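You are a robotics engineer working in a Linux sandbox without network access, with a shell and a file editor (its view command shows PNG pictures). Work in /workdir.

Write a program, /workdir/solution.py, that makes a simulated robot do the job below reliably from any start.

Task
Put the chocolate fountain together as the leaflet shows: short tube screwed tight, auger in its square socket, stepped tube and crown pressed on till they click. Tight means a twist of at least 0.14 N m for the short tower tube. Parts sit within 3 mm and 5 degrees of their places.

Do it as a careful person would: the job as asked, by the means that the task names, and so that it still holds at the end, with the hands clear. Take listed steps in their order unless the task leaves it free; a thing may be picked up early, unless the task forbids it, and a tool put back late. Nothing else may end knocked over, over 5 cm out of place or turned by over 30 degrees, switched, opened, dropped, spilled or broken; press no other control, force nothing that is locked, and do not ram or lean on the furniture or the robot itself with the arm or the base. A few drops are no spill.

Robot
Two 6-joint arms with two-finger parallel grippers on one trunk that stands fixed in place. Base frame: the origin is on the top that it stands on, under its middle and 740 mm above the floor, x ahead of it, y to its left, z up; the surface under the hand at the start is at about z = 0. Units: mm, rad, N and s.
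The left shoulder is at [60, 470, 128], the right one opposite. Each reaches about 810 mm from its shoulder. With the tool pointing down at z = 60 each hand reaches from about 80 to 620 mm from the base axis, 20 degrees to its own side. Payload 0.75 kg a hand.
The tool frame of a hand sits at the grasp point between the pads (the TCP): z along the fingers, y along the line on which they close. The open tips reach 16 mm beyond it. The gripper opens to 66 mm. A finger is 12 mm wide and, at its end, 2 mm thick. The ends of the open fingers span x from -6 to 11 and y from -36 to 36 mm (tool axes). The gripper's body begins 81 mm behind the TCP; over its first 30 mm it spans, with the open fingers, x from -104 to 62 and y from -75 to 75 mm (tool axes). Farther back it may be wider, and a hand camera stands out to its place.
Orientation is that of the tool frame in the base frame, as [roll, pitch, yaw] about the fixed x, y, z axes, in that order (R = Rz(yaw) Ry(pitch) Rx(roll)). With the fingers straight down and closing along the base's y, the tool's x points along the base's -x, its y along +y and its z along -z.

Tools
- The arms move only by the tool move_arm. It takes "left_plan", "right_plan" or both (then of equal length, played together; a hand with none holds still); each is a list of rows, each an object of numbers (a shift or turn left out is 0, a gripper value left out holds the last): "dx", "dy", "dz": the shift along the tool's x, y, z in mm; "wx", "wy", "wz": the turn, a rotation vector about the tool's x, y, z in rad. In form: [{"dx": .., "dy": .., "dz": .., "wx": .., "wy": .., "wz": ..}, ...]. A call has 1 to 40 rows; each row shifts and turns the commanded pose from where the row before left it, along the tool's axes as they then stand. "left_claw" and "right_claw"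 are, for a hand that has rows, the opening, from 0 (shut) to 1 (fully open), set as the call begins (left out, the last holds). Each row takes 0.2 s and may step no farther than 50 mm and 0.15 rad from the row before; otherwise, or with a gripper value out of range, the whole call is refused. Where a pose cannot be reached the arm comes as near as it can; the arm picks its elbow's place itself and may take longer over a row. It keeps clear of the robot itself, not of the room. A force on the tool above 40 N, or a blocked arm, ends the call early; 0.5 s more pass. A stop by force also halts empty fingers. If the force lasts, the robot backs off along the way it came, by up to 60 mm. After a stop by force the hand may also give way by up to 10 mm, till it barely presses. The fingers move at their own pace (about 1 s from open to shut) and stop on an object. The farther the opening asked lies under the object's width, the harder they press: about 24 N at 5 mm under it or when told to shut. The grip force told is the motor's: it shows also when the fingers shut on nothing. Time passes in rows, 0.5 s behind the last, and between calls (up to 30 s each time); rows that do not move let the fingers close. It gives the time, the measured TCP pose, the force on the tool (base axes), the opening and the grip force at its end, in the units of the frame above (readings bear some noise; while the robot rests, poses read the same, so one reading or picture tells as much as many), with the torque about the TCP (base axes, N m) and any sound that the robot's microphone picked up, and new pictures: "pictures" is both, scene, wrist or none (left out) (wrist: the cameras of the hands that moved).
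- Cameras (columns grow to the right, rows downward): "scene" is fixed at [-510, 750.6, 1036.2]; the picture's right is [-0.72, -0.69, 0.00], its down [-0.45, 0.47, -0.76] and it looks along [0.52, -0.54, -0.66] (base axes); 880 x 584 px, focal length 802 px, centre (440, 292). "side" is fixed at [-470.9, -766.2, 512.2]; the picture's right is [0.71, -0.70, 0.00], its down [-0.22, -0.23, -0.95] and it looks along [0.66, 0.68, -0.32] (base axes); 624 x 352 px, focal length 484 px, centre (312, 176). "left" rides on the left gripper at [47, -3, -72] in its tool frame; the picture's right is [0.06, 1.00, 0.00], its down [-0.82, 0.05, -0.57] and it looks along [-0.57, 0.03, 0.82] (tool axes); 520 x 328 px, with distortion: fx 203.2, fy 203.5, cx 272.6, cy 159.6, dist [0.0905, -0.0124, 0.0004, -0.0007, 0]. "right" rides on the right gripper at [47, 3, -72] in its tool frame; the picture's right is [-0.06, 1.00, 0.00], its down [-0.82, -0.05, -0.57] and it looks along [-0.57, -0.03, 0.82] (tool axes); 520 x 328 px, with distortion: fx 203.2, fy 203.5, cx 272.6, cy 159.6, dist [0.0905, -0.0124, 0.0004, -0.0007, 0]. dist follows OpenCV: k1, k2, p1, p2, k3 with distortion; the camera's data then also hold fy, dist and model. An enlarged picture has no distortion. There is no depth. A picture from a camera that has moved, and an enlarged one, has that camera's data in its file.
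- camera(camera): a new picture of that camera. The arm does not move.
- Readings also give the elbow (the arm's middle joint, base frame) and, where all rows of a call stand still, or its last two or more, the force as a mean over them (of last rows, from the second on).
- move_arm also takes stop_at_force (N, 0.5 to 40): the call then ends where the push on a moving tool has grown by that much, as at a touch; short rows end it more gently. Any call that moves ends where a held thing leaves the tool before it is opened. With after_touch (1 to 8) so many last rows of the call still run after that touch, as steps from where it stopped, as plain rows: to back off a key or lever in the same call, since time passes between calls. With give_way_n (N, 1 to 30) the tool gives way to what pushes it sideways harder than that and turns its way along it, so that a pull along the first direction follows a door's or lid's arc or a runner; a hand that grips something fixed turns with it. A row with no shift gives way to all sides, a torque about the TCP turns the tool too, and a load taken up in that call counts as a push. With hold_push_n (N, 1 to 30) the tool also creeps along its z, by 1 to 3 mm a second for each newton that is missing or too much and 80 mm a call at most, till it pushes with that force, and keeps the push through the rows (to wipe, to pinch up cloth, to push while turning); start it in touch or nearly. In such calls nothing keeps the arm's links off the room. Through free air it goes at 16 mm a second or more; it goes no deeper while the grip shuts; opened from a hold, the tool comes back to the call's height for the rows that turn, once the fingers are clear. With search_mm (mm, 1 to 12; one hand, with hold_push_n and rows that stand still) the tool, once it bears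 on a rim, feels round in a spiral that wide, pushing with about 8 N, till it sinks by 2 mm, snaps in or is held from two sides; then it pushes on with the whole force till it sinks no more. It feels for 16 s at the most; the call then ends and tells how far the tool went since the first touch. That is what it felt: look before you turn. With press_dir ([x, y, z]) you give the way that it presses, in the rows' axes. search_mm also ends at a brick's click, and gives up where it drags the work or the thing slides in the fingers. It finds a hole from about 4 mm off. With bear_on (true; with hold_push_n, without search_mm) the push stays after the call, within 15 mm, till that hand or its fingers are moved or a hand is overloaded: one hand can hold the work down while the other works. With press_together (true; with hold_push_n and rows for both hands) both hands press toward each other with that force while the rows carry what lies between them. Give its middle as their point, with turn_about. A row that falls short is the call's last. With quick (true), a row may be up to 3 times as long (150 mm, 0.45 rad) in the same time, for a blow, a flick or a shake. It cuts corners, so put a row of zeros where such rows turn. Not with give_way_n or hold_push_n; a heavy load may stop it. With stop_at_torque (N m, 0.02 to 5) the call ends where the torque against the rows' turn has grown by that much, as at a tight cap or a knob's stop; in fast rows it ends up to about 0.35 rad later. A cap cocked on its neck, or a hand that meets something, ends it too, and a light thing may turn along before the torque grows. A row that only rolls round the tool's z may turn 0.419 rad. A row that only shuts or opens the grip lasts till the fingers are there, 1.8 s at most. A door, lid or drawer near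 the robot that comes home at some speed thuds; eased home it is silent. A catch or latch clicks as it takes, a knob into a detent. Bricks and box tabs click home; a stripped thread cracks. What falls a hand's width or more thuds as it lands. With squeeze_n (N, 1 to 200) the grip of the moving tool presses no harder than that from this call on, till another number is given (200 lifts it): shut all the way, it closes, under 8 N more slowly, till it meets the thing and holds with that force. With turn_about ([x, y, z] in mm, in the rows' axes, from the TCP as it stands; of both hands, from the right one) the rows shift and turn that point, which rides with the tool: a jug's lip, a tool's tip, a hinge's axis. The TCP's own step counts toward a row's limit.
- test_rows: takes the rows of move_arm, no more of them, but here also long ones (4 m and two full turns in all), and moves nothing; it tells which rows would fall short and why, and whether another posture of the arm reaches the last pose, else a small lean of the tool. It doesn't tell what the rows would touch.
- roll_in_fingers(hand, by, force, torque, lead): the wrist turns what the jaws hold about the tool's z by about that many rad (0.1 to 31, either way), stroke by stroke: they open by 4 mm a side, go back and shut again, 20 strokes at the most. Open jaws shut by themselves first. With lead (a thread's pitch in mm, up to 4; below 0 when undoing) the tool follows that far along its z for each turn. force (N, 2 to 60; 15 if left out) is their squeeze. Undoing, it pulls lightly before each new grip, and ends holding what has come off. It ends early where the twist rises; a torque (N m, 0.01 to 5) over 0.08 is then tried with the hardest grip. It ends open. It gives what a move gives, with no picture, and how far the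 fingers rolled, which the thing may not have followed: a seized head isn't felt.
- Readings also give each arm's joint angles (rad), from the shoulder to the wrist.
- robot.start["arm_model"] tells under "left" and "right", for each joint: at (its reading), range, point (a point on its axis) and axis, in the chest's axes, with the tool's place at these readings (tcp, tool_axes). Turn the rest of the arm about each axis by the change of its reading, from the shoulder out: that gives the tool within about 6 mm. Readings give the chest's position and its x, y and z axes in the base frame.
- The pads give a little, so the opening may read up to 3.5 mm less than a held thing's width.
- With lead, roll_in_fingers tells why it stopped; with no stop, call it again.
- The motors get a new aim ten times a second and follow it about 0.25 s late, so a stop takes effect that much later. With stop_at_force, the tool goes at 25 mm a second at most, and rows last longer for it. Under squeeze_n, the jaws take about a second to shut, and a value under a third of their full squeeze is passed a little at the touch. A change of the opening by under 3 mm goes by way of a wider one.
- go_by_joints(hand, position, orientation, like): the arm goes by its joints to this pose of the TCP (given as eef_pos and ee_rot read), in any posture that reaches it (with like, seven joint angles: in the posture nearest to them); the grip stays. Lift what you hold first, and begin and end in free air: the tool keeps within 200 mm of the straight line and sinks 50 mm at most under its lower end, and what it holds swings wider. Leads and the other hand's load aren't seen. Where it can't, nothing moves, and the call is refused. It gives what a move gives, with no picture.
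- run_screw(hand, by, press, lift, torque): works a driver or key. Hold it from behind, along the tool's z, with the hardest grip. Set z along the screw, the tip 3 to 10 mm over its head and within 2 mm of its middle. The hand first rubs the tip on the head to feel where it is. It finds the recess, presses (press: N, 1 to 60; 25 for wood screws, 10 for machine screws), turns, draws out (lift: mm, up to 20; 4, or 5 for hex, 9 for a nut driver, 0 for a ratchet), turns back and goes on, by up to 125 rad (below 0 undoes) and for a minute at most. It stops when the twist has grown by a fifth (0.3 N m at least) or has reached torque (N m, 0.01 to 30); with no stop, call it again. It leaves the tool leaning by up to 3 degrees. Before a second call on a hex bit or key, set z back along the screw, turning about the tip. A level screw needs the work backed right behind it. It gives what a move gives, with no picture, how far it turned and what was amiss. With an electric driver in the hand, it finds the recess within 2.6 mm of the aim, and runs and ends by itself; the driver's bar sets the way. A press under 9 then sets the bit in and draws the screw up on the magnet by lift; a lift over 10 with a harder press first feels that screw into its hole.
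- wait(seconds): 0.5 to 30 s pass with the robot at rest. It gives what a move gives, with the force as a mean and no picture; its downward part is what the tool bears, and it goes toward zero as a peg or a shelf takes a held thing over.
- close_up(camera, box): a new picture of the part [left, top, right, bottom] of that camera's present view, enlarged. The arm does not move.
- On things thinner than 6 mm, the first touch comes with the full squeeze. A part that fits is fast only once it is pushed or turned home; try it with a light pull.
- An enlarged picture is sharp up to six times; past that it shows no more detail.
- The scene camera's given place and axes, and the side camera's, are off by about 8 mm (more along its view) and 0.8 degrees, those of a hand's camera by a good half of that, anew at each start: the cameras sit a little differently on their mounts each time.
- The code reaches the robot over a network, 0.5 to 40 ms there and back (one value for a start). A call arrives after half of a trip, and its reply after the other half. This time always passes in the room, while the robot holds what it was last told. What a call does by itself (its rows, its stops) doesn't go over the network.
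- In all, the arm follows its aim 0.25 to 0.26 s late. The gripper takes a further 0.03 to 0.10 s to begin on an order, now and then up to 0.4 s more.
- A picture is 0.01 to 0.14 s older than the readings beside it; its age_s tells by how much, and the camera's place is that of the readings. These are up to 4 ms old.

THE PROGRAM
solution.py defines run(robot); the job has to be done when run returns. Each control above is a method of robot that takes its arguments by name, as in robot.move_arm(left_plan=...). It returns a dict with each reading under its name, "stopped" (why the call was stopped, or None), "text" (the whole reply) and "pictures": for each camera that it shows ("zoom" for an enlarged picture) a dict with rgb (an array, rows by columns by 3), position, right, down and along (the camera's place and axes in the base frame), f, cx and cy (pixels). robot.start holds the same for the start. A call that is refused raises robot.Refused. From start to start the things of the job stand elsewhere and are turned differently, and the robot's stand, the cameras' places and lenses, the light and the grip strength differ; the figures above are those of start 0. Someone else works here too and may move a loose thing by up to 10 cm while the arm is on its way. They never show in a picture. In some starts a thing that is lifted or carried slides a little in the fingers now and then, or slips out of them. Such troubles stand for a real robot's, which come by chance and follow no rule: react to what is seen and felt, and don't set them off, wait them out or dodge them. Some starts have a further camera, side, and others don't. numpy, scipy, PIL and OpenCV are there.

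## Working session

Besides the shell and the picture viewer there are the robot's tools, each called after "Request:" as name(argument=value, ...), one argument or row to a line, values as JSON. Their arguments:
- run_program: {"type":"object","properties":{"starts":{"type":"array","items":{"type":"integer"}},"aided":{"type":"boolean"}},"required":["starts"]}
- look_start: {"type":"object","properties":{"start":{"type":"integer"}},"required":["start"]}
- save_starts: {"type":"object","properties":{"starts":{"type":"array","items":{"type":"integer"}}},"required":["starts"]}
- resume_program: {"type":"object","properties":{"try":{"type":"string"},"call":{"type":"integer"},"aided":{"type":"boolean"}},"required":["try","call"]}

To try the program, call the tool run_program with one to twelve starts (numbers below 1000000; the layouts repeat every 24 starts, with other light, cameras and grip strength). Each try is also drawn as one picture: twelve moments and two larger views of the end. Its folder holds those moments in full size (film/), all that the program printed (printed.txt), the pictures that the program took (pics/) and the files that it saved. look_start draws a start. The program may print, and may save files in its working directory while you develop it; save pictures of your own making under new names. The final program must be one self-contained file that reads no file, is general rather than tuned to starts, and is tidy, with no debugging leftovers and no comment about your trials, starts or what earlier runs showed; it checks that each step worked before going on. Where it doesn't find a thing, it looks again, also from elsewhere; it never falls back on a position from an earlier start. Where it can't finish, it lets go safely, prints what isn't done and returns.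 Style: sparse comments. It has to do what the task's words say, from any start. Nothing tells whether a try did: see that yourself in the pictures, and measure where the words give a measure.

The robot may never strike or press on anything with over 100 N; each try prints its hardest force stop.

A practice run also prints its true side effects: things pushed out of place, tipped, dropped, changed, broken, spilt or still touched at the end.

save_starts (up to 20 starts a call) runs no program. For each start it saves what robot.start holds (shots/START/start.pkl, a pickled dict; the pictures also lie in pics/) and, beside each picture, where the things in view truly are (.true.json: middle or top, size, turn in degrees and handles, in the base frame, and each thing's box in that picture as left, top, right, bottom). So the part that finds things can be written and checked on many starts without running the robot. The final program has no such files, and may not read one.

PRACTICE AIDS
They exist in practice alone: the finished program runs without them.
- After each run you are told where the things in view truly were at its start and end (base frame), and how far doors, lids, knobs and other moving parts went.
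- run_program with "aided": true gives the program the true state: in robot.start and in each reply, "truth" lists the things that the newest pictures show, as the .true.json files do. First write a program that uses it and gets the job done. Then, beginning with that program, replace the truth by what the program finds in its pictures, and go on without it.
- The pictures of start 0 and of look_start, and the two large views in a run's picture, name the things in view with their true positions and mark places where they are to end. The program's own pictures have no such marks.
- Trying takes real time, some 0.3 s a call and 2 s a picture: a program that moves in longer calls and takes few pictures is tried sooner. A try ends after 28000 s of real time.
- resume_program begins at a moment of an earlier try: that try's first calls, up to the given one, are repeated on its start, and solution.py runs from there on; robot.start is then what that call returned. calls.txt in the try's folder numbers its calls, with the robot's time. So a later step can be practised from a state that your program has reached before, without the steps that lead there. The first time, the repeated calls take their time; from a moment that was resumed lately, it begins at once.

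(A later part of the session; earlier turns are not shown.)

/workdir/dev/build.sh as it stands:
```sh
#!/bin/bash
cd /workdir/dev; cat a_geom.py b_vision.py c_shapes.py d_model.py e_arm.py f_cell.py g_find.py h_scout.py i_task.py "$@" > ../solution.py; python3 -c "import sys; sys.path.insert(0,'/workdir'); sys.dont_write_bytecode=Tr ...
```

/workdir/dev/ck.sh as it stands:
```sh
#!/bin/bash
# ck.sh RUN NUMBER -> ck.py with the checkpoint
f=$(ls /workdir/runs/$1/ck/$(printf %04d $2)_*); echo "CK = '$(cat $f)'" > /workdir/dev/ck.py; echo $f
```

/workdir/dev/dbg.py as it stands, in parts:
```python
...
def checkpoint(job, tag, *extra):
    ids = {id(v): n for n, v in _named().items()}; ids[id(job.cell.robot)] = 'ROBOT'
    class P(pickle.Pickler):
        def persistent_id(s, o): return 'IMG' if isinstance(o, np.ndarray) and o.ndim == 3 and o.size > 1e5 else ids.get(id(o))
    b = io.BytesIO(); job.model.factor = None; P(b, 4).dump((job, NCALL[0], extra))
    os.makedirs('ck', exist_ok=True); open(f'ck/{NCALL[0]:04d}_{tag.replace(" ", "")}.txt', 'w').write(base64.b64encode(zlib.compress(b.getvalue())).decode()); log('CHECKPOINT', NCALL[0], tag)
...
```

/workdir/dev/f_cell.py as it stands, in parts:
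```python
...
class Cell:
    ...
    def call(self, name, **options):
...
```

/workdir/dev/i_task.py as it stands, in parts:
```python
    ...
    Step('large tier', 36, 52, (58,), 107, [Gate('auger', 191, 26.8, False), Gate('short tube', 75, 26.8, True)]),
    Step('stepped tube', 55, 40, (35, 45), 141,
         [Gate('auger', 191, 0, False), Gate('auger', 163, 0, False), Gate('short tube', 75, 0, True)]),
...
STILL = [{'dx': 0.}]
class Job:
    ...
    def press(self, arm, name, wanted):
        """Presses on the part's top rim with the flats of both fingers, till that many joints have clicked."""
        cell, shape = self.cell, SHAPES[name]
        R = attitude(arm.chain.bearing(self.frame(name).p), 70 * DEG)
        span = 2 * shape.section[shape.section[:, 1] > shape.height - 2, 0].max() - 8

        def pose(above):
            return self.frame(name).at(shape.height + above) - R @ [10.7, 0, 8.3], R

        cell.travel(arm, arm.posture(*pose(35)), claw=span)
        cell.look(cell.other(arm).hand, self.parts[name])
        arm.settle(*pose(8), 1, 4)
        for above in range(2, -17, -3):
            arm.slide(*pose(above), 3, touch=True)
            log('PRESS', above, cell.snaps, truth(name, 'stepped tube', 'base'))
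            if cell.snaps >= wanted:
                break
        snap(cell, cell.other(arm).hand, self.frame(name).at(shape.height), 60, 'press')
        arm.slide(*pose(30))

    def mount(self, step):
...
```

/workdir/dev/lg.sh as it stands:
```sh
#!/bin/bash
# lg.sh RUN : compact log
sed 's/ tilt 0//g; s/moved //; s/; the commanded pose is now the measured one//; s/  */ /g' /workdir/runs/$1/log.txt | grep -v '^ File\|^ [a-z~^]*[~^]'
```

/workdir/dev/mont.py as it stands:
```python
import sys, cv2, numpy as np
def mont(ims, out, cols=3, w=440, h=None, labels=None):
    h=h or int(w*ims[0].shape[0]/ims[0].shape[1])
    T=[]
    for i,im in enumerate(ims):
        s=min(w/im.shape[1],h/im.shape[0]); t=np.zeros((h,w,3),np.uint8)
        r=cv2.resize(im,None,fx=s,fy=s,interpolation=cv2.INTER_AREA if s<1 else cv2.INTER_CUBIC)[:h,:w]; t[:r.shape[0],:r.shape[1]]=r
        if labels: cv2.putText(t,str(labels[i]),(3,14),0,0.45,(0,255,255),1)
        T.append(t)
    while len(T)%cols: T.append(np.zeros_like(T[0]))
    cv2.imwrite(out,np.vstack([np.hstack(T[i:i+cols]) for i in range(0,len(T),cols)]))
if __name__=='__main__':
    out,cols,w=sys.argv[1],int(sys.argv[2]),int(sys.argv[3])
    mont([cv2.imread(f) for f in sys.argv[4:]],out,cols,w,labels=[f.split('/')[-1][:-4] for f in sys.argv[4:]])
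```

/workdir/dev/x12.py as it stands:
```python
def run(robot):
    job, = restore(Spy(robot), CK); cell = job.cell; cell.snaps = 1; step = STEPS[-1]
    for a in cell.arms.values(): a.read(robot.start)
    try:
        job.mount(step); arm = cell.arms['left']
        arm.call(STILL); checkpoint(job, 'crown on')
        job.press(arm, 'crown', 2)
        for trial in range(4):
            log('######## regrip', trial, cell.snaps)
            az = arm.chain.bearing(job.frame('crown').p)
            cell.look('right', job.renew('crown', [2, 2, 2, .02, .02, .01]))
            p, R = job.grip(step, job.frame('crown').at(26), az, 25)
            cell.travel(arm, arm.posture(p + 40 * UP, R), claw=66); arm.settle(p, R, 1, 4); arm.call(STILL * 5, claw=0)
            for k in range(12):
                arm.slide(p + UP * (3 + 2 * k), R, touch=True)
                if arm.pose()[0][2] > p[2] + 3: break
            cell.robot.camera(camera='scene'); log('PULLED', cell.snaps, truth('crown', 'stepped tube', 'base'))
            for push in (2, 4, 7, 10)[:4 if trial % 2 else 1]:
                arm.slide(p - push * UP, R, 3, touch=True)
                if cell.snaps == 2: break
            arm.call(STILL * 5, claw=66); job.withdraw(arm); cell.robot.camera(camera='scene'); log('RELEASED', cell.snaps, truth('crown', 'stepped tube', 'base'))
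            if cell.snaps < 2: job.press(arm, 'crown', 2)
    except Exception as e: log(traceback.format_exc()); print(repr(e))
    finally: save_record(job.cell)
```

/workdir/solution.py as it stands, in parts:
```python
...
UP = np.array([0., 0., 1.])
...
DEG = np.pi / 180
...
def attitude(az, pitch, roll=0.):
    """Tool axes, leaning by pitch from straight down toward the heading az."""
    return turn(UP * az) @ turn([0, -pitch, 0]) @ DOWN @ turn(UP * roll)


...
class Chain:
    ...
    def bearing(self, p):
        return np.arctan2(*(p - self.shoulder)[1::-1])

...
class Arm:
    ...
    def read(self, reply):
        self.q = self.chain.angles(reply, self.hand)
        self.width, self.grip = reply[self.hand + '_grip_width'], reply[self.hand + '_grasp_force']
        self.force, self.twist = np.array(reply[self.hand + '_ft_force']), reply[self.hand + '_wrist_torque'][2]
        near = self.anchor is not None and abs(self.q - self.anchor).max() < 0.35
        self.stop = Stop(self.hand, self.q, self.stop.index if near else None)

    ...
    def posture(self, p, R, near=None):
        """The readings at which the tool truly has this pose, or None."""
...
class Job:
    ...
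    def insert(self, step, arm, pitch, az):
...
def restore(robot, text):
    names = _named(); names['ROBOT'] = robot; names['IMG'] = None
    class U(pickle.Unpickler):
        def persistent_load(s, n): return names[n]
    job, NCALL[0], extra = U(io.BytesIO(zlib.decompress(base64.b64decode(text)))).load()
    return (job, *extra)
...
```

```bash
cd /workdir/dev; ls ../runs/018_start1/ck; cat > off.py <<'EOF'
# offline: load a checkpoint against the built solution
import sys, types; sys.dont_write_bytecode=True; sys.path.insert(0,'/workdir')
from solution import *
import solution, glob
def load(run, n): return solution.restore(object(), open(glob.glob(f'/workdir/runs/{run}/ck/{n:04d}_*')[0]).read())
EOF
cat > /tmp/t.py <<'EOF'
exec(open('/workdir/dev/off.py').read())
job,=load('018_start1',435); arm=job.cell.arms['left']
for y in (-50,0,50):
  for pitch in (62,70):
    for d in (0,.3,.6,.9,-.3,-.6,-.9):
        p=np.array([300,y,285.]); R=attitude(arm.chain.bearing(p)+d,pitch*DEG)
        print(y,pitch,d,[arm.posture(p+UP*z,R) for z in (30,-10)])
EOF
cd /tmp; python3 t.py
```

```text
0435_crownon.txt
-50 62 0 [array([ 1.17,  0.13,  1.48, -0.1 ,  0.4 , -0.01]), array([ 1.17,  0.14,  1.6 , -0.11,  0.27,  0.  ])]
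-50 62 0.3 [array([ 1.3 ,  0.17,  1.43, -0.76,  0.58,  0.77]), array([ 1.3 ,  0.18,  1.55, -0.9 ,  0.48,  0.93])]
-50 62 0.6 [array([ 1.4 ,  0.28,  1.27, -1.  ,  0.9 ,  1.1 ]), array([ 1.4 ,  0.29,  1.39, -1.09,  0.83,  1.24])]
-50 62 0.9 [array([ 1.46,  0.47,  0.98, -1.09,  1.26,  1.23]), array([ 1.46,  0.46,  1.13, -1.12,  1.18,  1.36])]
-50 62 -0.3 [array([ 1.05,  0.16,  1.44,  0.59,  0.56, -0.82]), array([ 1.05,  0.17,  1.55,  0.73,  0.46, -0.98])]
-50 62 -0.6 [array([ 0.94,  0.27,  1.28,  0.86,  0.88, -1.17]), array([ 0.94,  0.28,  1.41,  0.94,  0.8 , -1.31])]
-50 62 -0.9 [array([ 0.88,  0.45,  1.01,  0.95,  1.23, -1.32]), array([ 0.88,  0.44,  1.16,  0.98,  1.16, -1.44])]
-50 70 0 [None, None]
-50 70 0.3 [array([ 1.31,  0.14,  1.55, -1.11,  0.44,  1.1 ]), array([ 1.31,  0.16,  1.66, -1.33,  0.39,  1.35])]
-50 70 0.6 [array([ 1.42,  0.26,  1.39, -1.24,  0.83,  1.32]), array([ 1.42,  0.27,  1.5 , -1.34,  0.79,  1.48])]
-50 70 0.9 [array([ 1.48,  0.44,  1.11, -1.26,  1.2 ,  1.38]), array([ 1.48,  0.45,  1.23, -1.3 ,  1.15,  1.51])]
-50 70 -0.3 [array([ 1.03,  0.13,  1.56,  0.94,  0.42, -1.16]), array([ 1.03,  0.16,  1.66,  1.19,  0.36, -1.42])]
-50 70 -0.6 [array([ 0.92,  0.25,  1.4 ,  1.1 ,  0.8 , -1.4 ]), array([ 0.92,  0.26,  1.51,  1.21,  0.76, -1.56])]
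-50 70 -0.9 [array([ 0.86,  0.42,  1.14,  1.12,  1.17, -1.46]), array([ 0.86,  0.43,  1.26,  1.17,  1.13, -1.59])]
0 62 0 [array([ 1.14, -0.02,  1.67, -0.11,  0.36, -0.  ]), array([ 1.14, -0.01,  1.78, -0.12,  0.23,  0.02])]
0 62 0.3 [array([ 1.28,  0.02,  1.62, -0.82,  0.56,  0.84]), array([ 1.28,  0.03,  1.74, -0.97,  0.47,  1.02])]
0 62 0.6 [array([ 1.39,  0.13,  1.48, -1.05,  0.89,  1.18]), array([ 1.39,  0.14,  1.6 , -1.14,  0.82,  1.32])]
0 62 0.9 [array([ 1.45,  0.29,  1.26, -1.12,  1.23,  1.34]), array([ 1.45,  0.29,  1.38, -1.16,  1.17,  1.46])]
0 62 -0.3 [array([ 0.99,  0.01,  1.63,  0.65,  0.53, -0.88]), array([ 0.99,  0.03,  1.74,  0.8 ,  0.44, -1.06])]
0 62 -0.6 [array([ 0.88,  0.12,  1.5 ,  0.9 ,  0.86, -1.25]), array([ 0.88,  0.13,  1.61,  0.99,  0.8 , -1.4 ])]
0 62 -0.9 [array([ 0.81,  0.28,  1.28,  0.98,  1.21, -1.41]), array([ 0.81,  0.28,  1.4 ,  1.02,  1.14, -1.54])]
0 70 0 [None, None]
0 70 0.3 [array([ 1.29, -0.01,  1.74, -1.18,  0.44,  1.19]), array([ 1.29,  0.02,  1.84, -1.42,  0.4 ,  1.46])]
0 70 0.6 [array([ 1.41,  0.11,  1.59, -1.29,  0.84,  1.4 ]), array([ 1.41,  0.13,  1.69, -1.39,  0.8 ,  1.56])]
0 70 0.9 [array([ 1.48,  0.28,  1.36, -1.29,  1.2 ,  1.47]), array([ 1.48,  0.29,  1.47, -1.33,  1.16,  1.6 ])]
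0 70 -0.3 [array([ 0.98, -0.01,  1.74,  1.02,  0.41, -1.25]), array([ 0.98,  0.02,  1.85,  1.28,  0.37, -1.53])]
0 70 -0.6 [array([ 0.86,  0.1 ,  1.61,  1.15,  0.81, -1.48]), array([ 0.86,  0.12,  1.71,  1.26,  0.77, -1.64])]
0 70 -0.9 [array([ 0.79,  0.26,  1.38,  1.15,  1.17, -1.56]), array([ 0.79,  0.28,  1.49,  1.2 ,  1.13, -1.69])]
50 62 0 [array([ 1.09, -0.17,  1.83, -0.11,  0.35,  0.01]), array([ 1.09, -0.15,  1.94, -0.13,  0.21,  0.03])]
50 62 0.3 [array([ 1.26, -0.13,  1.78, -0.86,  0.56,  0.89]), array([ 1.26, -0.11,  1.9 , -1.02,  0.47,  1.08])]
50 62 0.6 [array([ 1.38, -0.01,  1.66, -1.08,  0.9 ,  1.24]), array([ 1.38,  0.  ,  1.77, -1.17,  0.83,  1.39])]
50 62 0.9 [array([ 1.44,  0.14,  1.46, -1.14,  1.23,  1.41]), array([ 1.44,  0.15,  1.58, -1.18,  1.17,  1.53])]
50 62 -0.3 [array([ 0.93, -0.13,  1.79,  0.69,  0.53, -0.93]), array([ 0.93, -0.11,  1.91,  0.85,  0.44, -1.12])]
50 62 -0.6 [array([ 0.8 , -0.03,  1.67,  0.93,  0.87, -1.31]), array([ 0.8 , -0.01,  1.79,  1.03,  0.8 , -1.46])]
50 62 -0.9 [array([ 0.73,  0.13,  1.48,  1.  ,  1.21, -1.48]), array([ 0.73,  0.14,  1.6 ,  1.04,  1.15, -1.61])]
50 70 0 [None, None]
50 70 0.3 [array([ 1.27, -0.15,  1.89, -1.22,  0.46,  1.24]), array([ 1.27, -0.12,  2.  , -1.46,  0.42,  1.51])]
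50 70 0.6 [array([ 1.4 , -0.03,  1.76, -1.32,  0.86,  1.46]), array([ 1.4 ,  0.  ,  1.86, -1.42,  0.82,  1.62])]
50 70 0.9 [array([ 1.47,  0.14,  1.56, -1.31,  1.22,  1.54]), array([ 1.47,  0.16,  1.66, -1.35,  1.18,  1.67])]
50 70 -0.3 [array([ 0.91, -0.15,  1.9 ,  1.06,  0.42, -1.3 ]), array([ 0.91, -0.12,  2.  ,  1.32,  0.38, -1.59])]
50 70 -0.6 [array([ 0.78, -0.04,  1.78,  1.18,  0.83, -1.53]), array([ 0.78, -0.01,  1.88,  1.29,  0.79, -1.7 ])]
50 70 -0.9 [array([ 0.7 ,  0.12,  1.58,  1.17,  1.19, -1.63]), array([ 0.7 ,  0.15,  1.68,  1.22,  1.15, -1.75])]
```

```bash
cd /workdir/dev; sed -i 's/R = attitude(arm.chain.bearing(self.frame(name).p), 70 \* DEG)/R = attitude(arm.chain.bearing(self.frame(name).p) + 0.5 * np.sign(arm.chain.shoulder[1]), 70 * DEG)/' i_task.py; ./ck.sh 018_start1 435; python3 - <<'EOF'
s=open('x12.py').read()
s=s.replace("job.mount(step); arm","arm").replace("        arm.call(STILL); checkpoint(job, 'crown on')\n","")
open('x12.py','w').write(s)
EOF
./build.sh dbg.py ck.py x12.py
```

```text
/workdir/runs/018_start1/ck/0435_crownon.txt
```

Request:
resume_program(
  try="018_start1",
  call=435,
  aided=true,
)

```text
start 1: the program ran to its end; ended at 791 s after 114 calls; force stops 0; side effects: none; picture: runs/019_start1/film.png
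truly, at the start (base frame, mm): fountain auger middle [159.0, -334.0, 101.0], turned -114.0 degrees; large fountain tier middle [347.0, 222.0, 21.0], turned -44.0 degrees; middle fountain tier middle [519.0, -161.0, 19.0], turned 16.0 degrees; small fountain tier middle [304.0, -304.0, 17.0], turned 10.0 degrees; short tower tube middle [90.0, -203.0, 38.0], turned -126.0 degrees; stepped tower tube middle [147.0, 256.0, 56.0], turned 92.0 degrees; fountain crown middle [294.0, 397.0, 16.0], turned 128.0 degrees; fountain base middle [300.0, 0.0, 52.0], turned -90.0 degrees; auger stand middle [159.0, -334.0, 11.0], turned -114.0 degrees; fountain leaflet middle [585.0, 317.0, 133.0], turned -91.0 degrees
truly, at the end (base frame, mm): fountain auger middle [300.0, 0.0, 174.0], turned -95.0 degrees; large fountain tier middle [300.0, 0.0, 128.0], turned -16.0 degrees; middle fountain tier middle [300.0, -1.0, 175.0], turned 50.0 degrees; small fountain tier middle [300.0, 0.0, 215.0], turned 139.0 degrees; short tower tube middle [300.0, 0.0, 116.0], turned 28.0 degrees; stepped tower tube middle [300.0, 0.0, 198.0], turned 19.0 degrees; fountain crown middle [300.0, 0.0, 258.0], turned -10.0 degrees; fountain base middle [300.0, 0.0, 52.0], turned -90.0 degrees; auger stand middle [159.0, -335.0, 11.0], turned -114.0 degrees
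```

```bash
cd /workdir/runs; ../dev/lg.sh 019_start1 | grep -E "SEAT|PRESS|HEARD|####|PULLED|RELEASED|PLACED|Trouble|Error|REJ" | sed 's/turn [-0-9.]*//g; s/stepped tube/st/; s/\.0,/,/g; s/base.*//' | cut -c1-170; ../dev/lg.sh 019_start1 | grep -B3 -A14 -m1 "PRESS" | grep "^ m" | cut -c1-140;  python3 ../dev/mont.py /tmp/m.png 2 520 $(ls 019_start1/snaps/* | head -2)
```

```text
PRESS 2 1 crown: [300, 0, 258.0]  st: [300, 0, 197.0]  
PRESS -1 1 crown: [300, 0, 258.0]  tilt 1 st: [300, 0, 197.0]  
 HEARD 'snap'
PRESS -4 2 crown: [300, 0, 257.0]  st: [300, 0, 197.0]  
######## regrip 0 2
 HEARD 'pop'
PULLED 1 crown: [300, 1, 260.0]  st: [300, 1, 200.0]  
RELEASED 1 crown: [300, 0, 258.0]  st: [300, 0, 198.0]  
PRESS 2 1 crown: [300, 0, 258.0]  st: [300, 0, 198.0]  
PRESS -1 1 crown: [301, 0, 258.0]  st: [300, 0, 198.0]  
PRESS -4 1 crown: [303, -2, 258.0]  tilt 2 st: [301, -1, 198.0]  tilt 2 
 HEARD 'snap'
PRESS -7 2 crown: [300, 0, 257.0]  st: [300, 0, 197.0]  
######## regrip 1 2
 HEARD 'pop'
PULLED 1 crown: [300, 2, 261.0]  tilt 1 st: [300, 1, 200.0]  tilt 1 
RELEASED 1 crown: [300, 1, 257.0]  st: [300, 1, 197.0]  
PRESS 2 1 crown: [300, 0, 257.0]  st: [300, 0, 197.0]  
PRESS -1 1 crown: [300, 0, 257.0]  st: [300, 0, 197.0]  
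PRESS -4 1 crown: [300, 0, 257.0]  st: [300, 0, 197.0]  
PRESS -7 1 crown: [300, 0, 257.0]  st: [300, 0, 197.0]  
PRESS -10 1 crown: [300, 0, 257.0]  st: [300, 0, 197.0]  
PRESS -13 1 crown: [300, 0, 257.0]  st: [300, 0, 197.0]  
PRESS -16 1 crown: [300, 0, 257.0]  st: [300, 0, 197.0]  
######## regrip 2 1
 HEARD 'pop'
PULLED 0 crown: [300, 2, 263.0]  tilt 1 st: [300, 1, 197.0]  
 HEARD 'snap'
RELEASED 1 crown: [300, 0, 258.0]  st: [300, 0, 197.0]  
PRESS 2 1 crown: [300, 0, 258.0]  st: [300, 0, 197.0]  
PRESS -1 1 crown: [300, 0, 258.0]  tilt 2 st: [300, 0, 197.0]  
 HEARD 'snap'
PRESS -4 2 crown: [300, 0, 257.0]  st: [300, 0, 197.0]  
######## regrip 3 2
 HEARD 'pop'
 HEARD 'pop'
PULLED 0 crown: [302, -3, 262.0]  st: [301, -1, 198.0]  tilt 1 
 HEARD 'snap'
RELEASED 1 crown: [300, 0, 258.0]  st: [300, 0, 198.0]  
PRESS 2 1 crown: [300, 0, 258.0]  st: [300, 0, 198.0]  
PRESS -1 1 crown: [299, -2, 258.0]  tilt 1 st: [300, -1, 198.0]  tilt 1 
PRESS -4 1 crown: [298, -3, 258.0]  tilt 2 st: [299, -2, 198.0]  tilt 2 
PRESS -7 1 crown: [298, -3, 258.0]  tilt 2 st: [299, -1, 198.0]  tilt 2 
PRESS -10 1 crown: [298, -4, 258.0]  tilt 2 st: [299, -2, 198.0]  tilt 2 
PRESS -13 1 crown: [299, -3, 258.0]  tilt 2 st: [300, -1, 198.0]  tilt 2 
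PRESS -16 1 crown: [298, -4, 258.0]  tilt 2 st: [299, -2, 198.0]  tilt 2 
 m438 t=650 left 2 -> [290.1 -0.2 296.1] err [0. 0.3 0.8] rot 0.2 F [ 0.4 -2.4 3.2] w 46.0 
 m439 t=652 left 3 -> [290.4 -0.5 289.2] err [ 0.3 0. -0.1] rot 0.2 F [-0.6 -1.8 3.9] w 46.0 
 m440 t=652 left 1 -> [290.7 -0.1 288.5] err [0.6 0.4 2.2] rot 0.3 F [ 0.3 -2.2 5.4] w 46.0 
 m441 t=654 left 2 -> [290.8 -0.2 287.5] err [0.8 0.4 4.2] rot 0.6 F [ 1.1 -2.3 6.4] w 46.0 
 m443 t=655 left 2 -> [289.5 -0. 313.4] err [-0.5 0.5 -3.9] rot 0.3 F [ 0.9 1.5 -5.4] w 46.0 
 m445 t=660 left 14 -> [292.8 -1.8 317.8] err [ 0.1 -0. 1.6] rot 0.5 F [ -7.1 15.8 -11.6] w 66.0 
 m446 t=661 left 3 -> [293. -3.1 275.8] err [ 0.3 -1.3 -0.4] rot 0.4 F [ 6.6 -16.1 7.4] w 66.0 
 m447 t=662 left 1 -> [295.2 -1.3 275.4] err [ 2.5 0.5 -0.8] rot 0.6 F [ 7.5 -15.5 6.9] w 66.0 
 m448 t=663 left 1 -> [292.7 -1.5 276.6] err [0. 0.3 0.4] rot 0.3 F [ 7.1 -15. 7.5] w 66.0 
```

View /tmp/m.png

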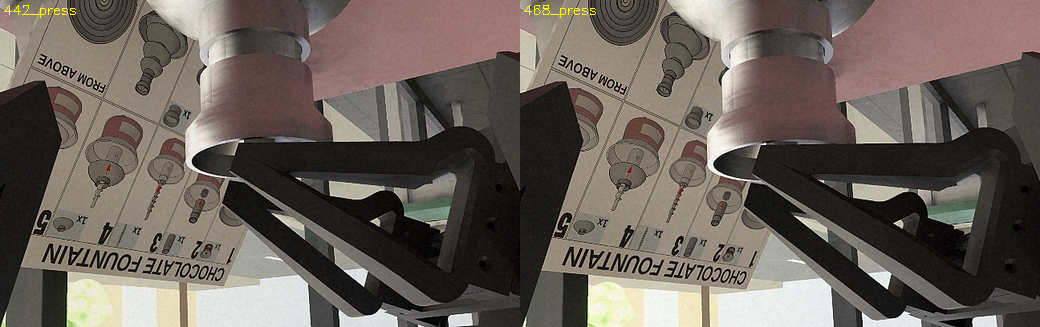

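```bash
cd /workdir/runs; ../dev/lg.sh 019_start1 | tail -34 | grep -v "^ >" | sed 's/turn [-0-9.]*//g; s/stepped tube/st/; s/\.0,/,/g; s/base.*//' | cut -c1-130
```

```text
PULLED 0 crown: [302, -3, 262.0]  st: [301, -1, 198.0]  tilt 1 
 m529 t=765 left 3 -> [293.7 -3.9 277.3] err [ 1.1 -2.2 3.1] rot 0.9 F [ 5.9 -14.5 9.5] w 52.7 
 HEARD 'snap'
 m530 t=766 left 2 -> [292.5 -2.9 276.2] err [-0.1 -1.2 4.1] rot 0.8 F [ 3.7 -8.3 3.7] w 52.7 
 m531 t=767 left 3 -> [293. -5.1 275.9] err [ 0.5 -3.4 6.7] rot 1.7 F [ 1.7 -2.8 6.8] w 52.7 
 m532 t=769 left 4 -> [292.9 -5.5 275.7] err [ 0.4 -3.8 9.6] rot 1.9 F [ 4.1 -9. 12.1] w 52.7 
 m534 t=772 left 6 -> [257.1 64.1 310.4] err [-1. -2.5 7.6] rot 2.1 F [ 3.6 -10.5 5.8] w 66.0 
RELEASED 1 crown: [300, 0, 258.0]  st: [300, 0, 198.0]  
 m536 t=776 left 13 -> [293.4 1.4 323.1] err [3.7 1.9 2.3] rot 0.6 F [0.2 0.9 3.9] w 46.0 
 look 537 right crown d=238 q=0.75 n=547 [-0.35 1.03 -0.21] 0.0deg chi 40 | true [300, 0, 258.0] off [-6.7 -3. -0.6]
 m538 t=778 left 2 -> [288.6 -1.1 293.6] err [-1.3 -0.5 -0.7] rot 0.2 F [ 0.5 -1.3 3.2] w 46.0 
 m539 t=779 left 1 -> [288.7 -1.3 293.7] err [-1.2 -0.7 -0.6] rot 0.5 F [ 0.3 -8. -0.5] w 46.0 
 m540 t=780 left 1 -> [290. -0.2 294.3] err [0.1 0.4 0. ] rot 0.1 F [-0.5 6.5 -0.3] w 46.0 
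 m541 t=781 left 3 -> [290.6 -0.4 289.3] err [0.7 0.1 1. ] rot 0.3 F [ 0.1 -1.5 5. ] w 46.0 
PRESS 2 1 crown: [300, 0, 258.0]  st: [300, 0, 198.0]  
 m542 t=782 left 2 -> [289.8 -0.9 287.1] err [-0.1 -0.4 1.8] rot 0.4 F [ 2.4 -1.2 4.8] w 46.0 
PRESS -1 1 crown: [299, -2, 258.0]  tilt 1 st: [300, -1, 198.0]  tilt 1 
 m543 t=784 left 2 -> [289.4 -1.7 285.8] err [-0.5 -1.1 3.5] rot 0.7 F [-1.1 -4.4 5.2] w 46.0 
PRESS -4 1 crown: [298, -3, 258.0]  tilt 2 st: [299, -2, 198.0]  tilt 2 
 m544 t=785 left 3 -> [289.7 -1.5 285.5] err [-0.2 -0.9 6.2] rot 0.8 F [ 0.1 -0.8 6.8] w 46.1 
PRESS -7 1 crown: [298, -3, 258.0]  tilt 2 st: [299, -1, 198.0]  tilt 2 
 m545 t=786 left 4 -> [289.4 -2. 285.2] err [-0.5 -1.4 8.9] rot 1.3 F [-0.5 -2.5 7.9] w 46.0 
PRESS -10 1 crown: [298, -4, 258.0]  tilt 2 st: [299, -2, 198.0]  tilt 2 
 m546 t=788 left 4 -> [290. -1.3 284.8] err [ 0.1 -0.7 11.6] rot 1.6 F [ 1. -2.7 9. ] w 46.1 
PRESS -13 1 crown: [299, -3, 258.0]  tilt 2 st: [300, -1, 198.0]  tilt 2 
 m547 t=790 left 5 -> [289.5 -2. 284.7] err [-0.4 -1.4 14.4] rot 2.0 F [ 0.3 -0.8 8.8] w 46.1 
PRESS -16 1 crown: [298, -4, 258.0]  tilt 2 st: [299, -2, 198.0]  tilt 2 
 m549 t=791 left 3 -> [289.3 -0.2 313. ] err [-0.5 0.3 -3.3] rot 0.5 F [-0.3 1.6 -5.8] w 46.0 
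left dq [-1.18 -0.26 -0.06 4.02 3.26 2.43] dp [6.13 1.37 0.12] cam [ 54.04 -3.55 -79.13] [ 0.04 0.23 -0.06]
right dq [ 0.46 0.21 -0.23 0. -0.48 0.46] dp [-5.07 -5.37 -0.3 ] cam [ 44.68 1.28 -68.82] [-0.36 -0.63 0.09]
cpu 12.079586457 unknowns 1026
```

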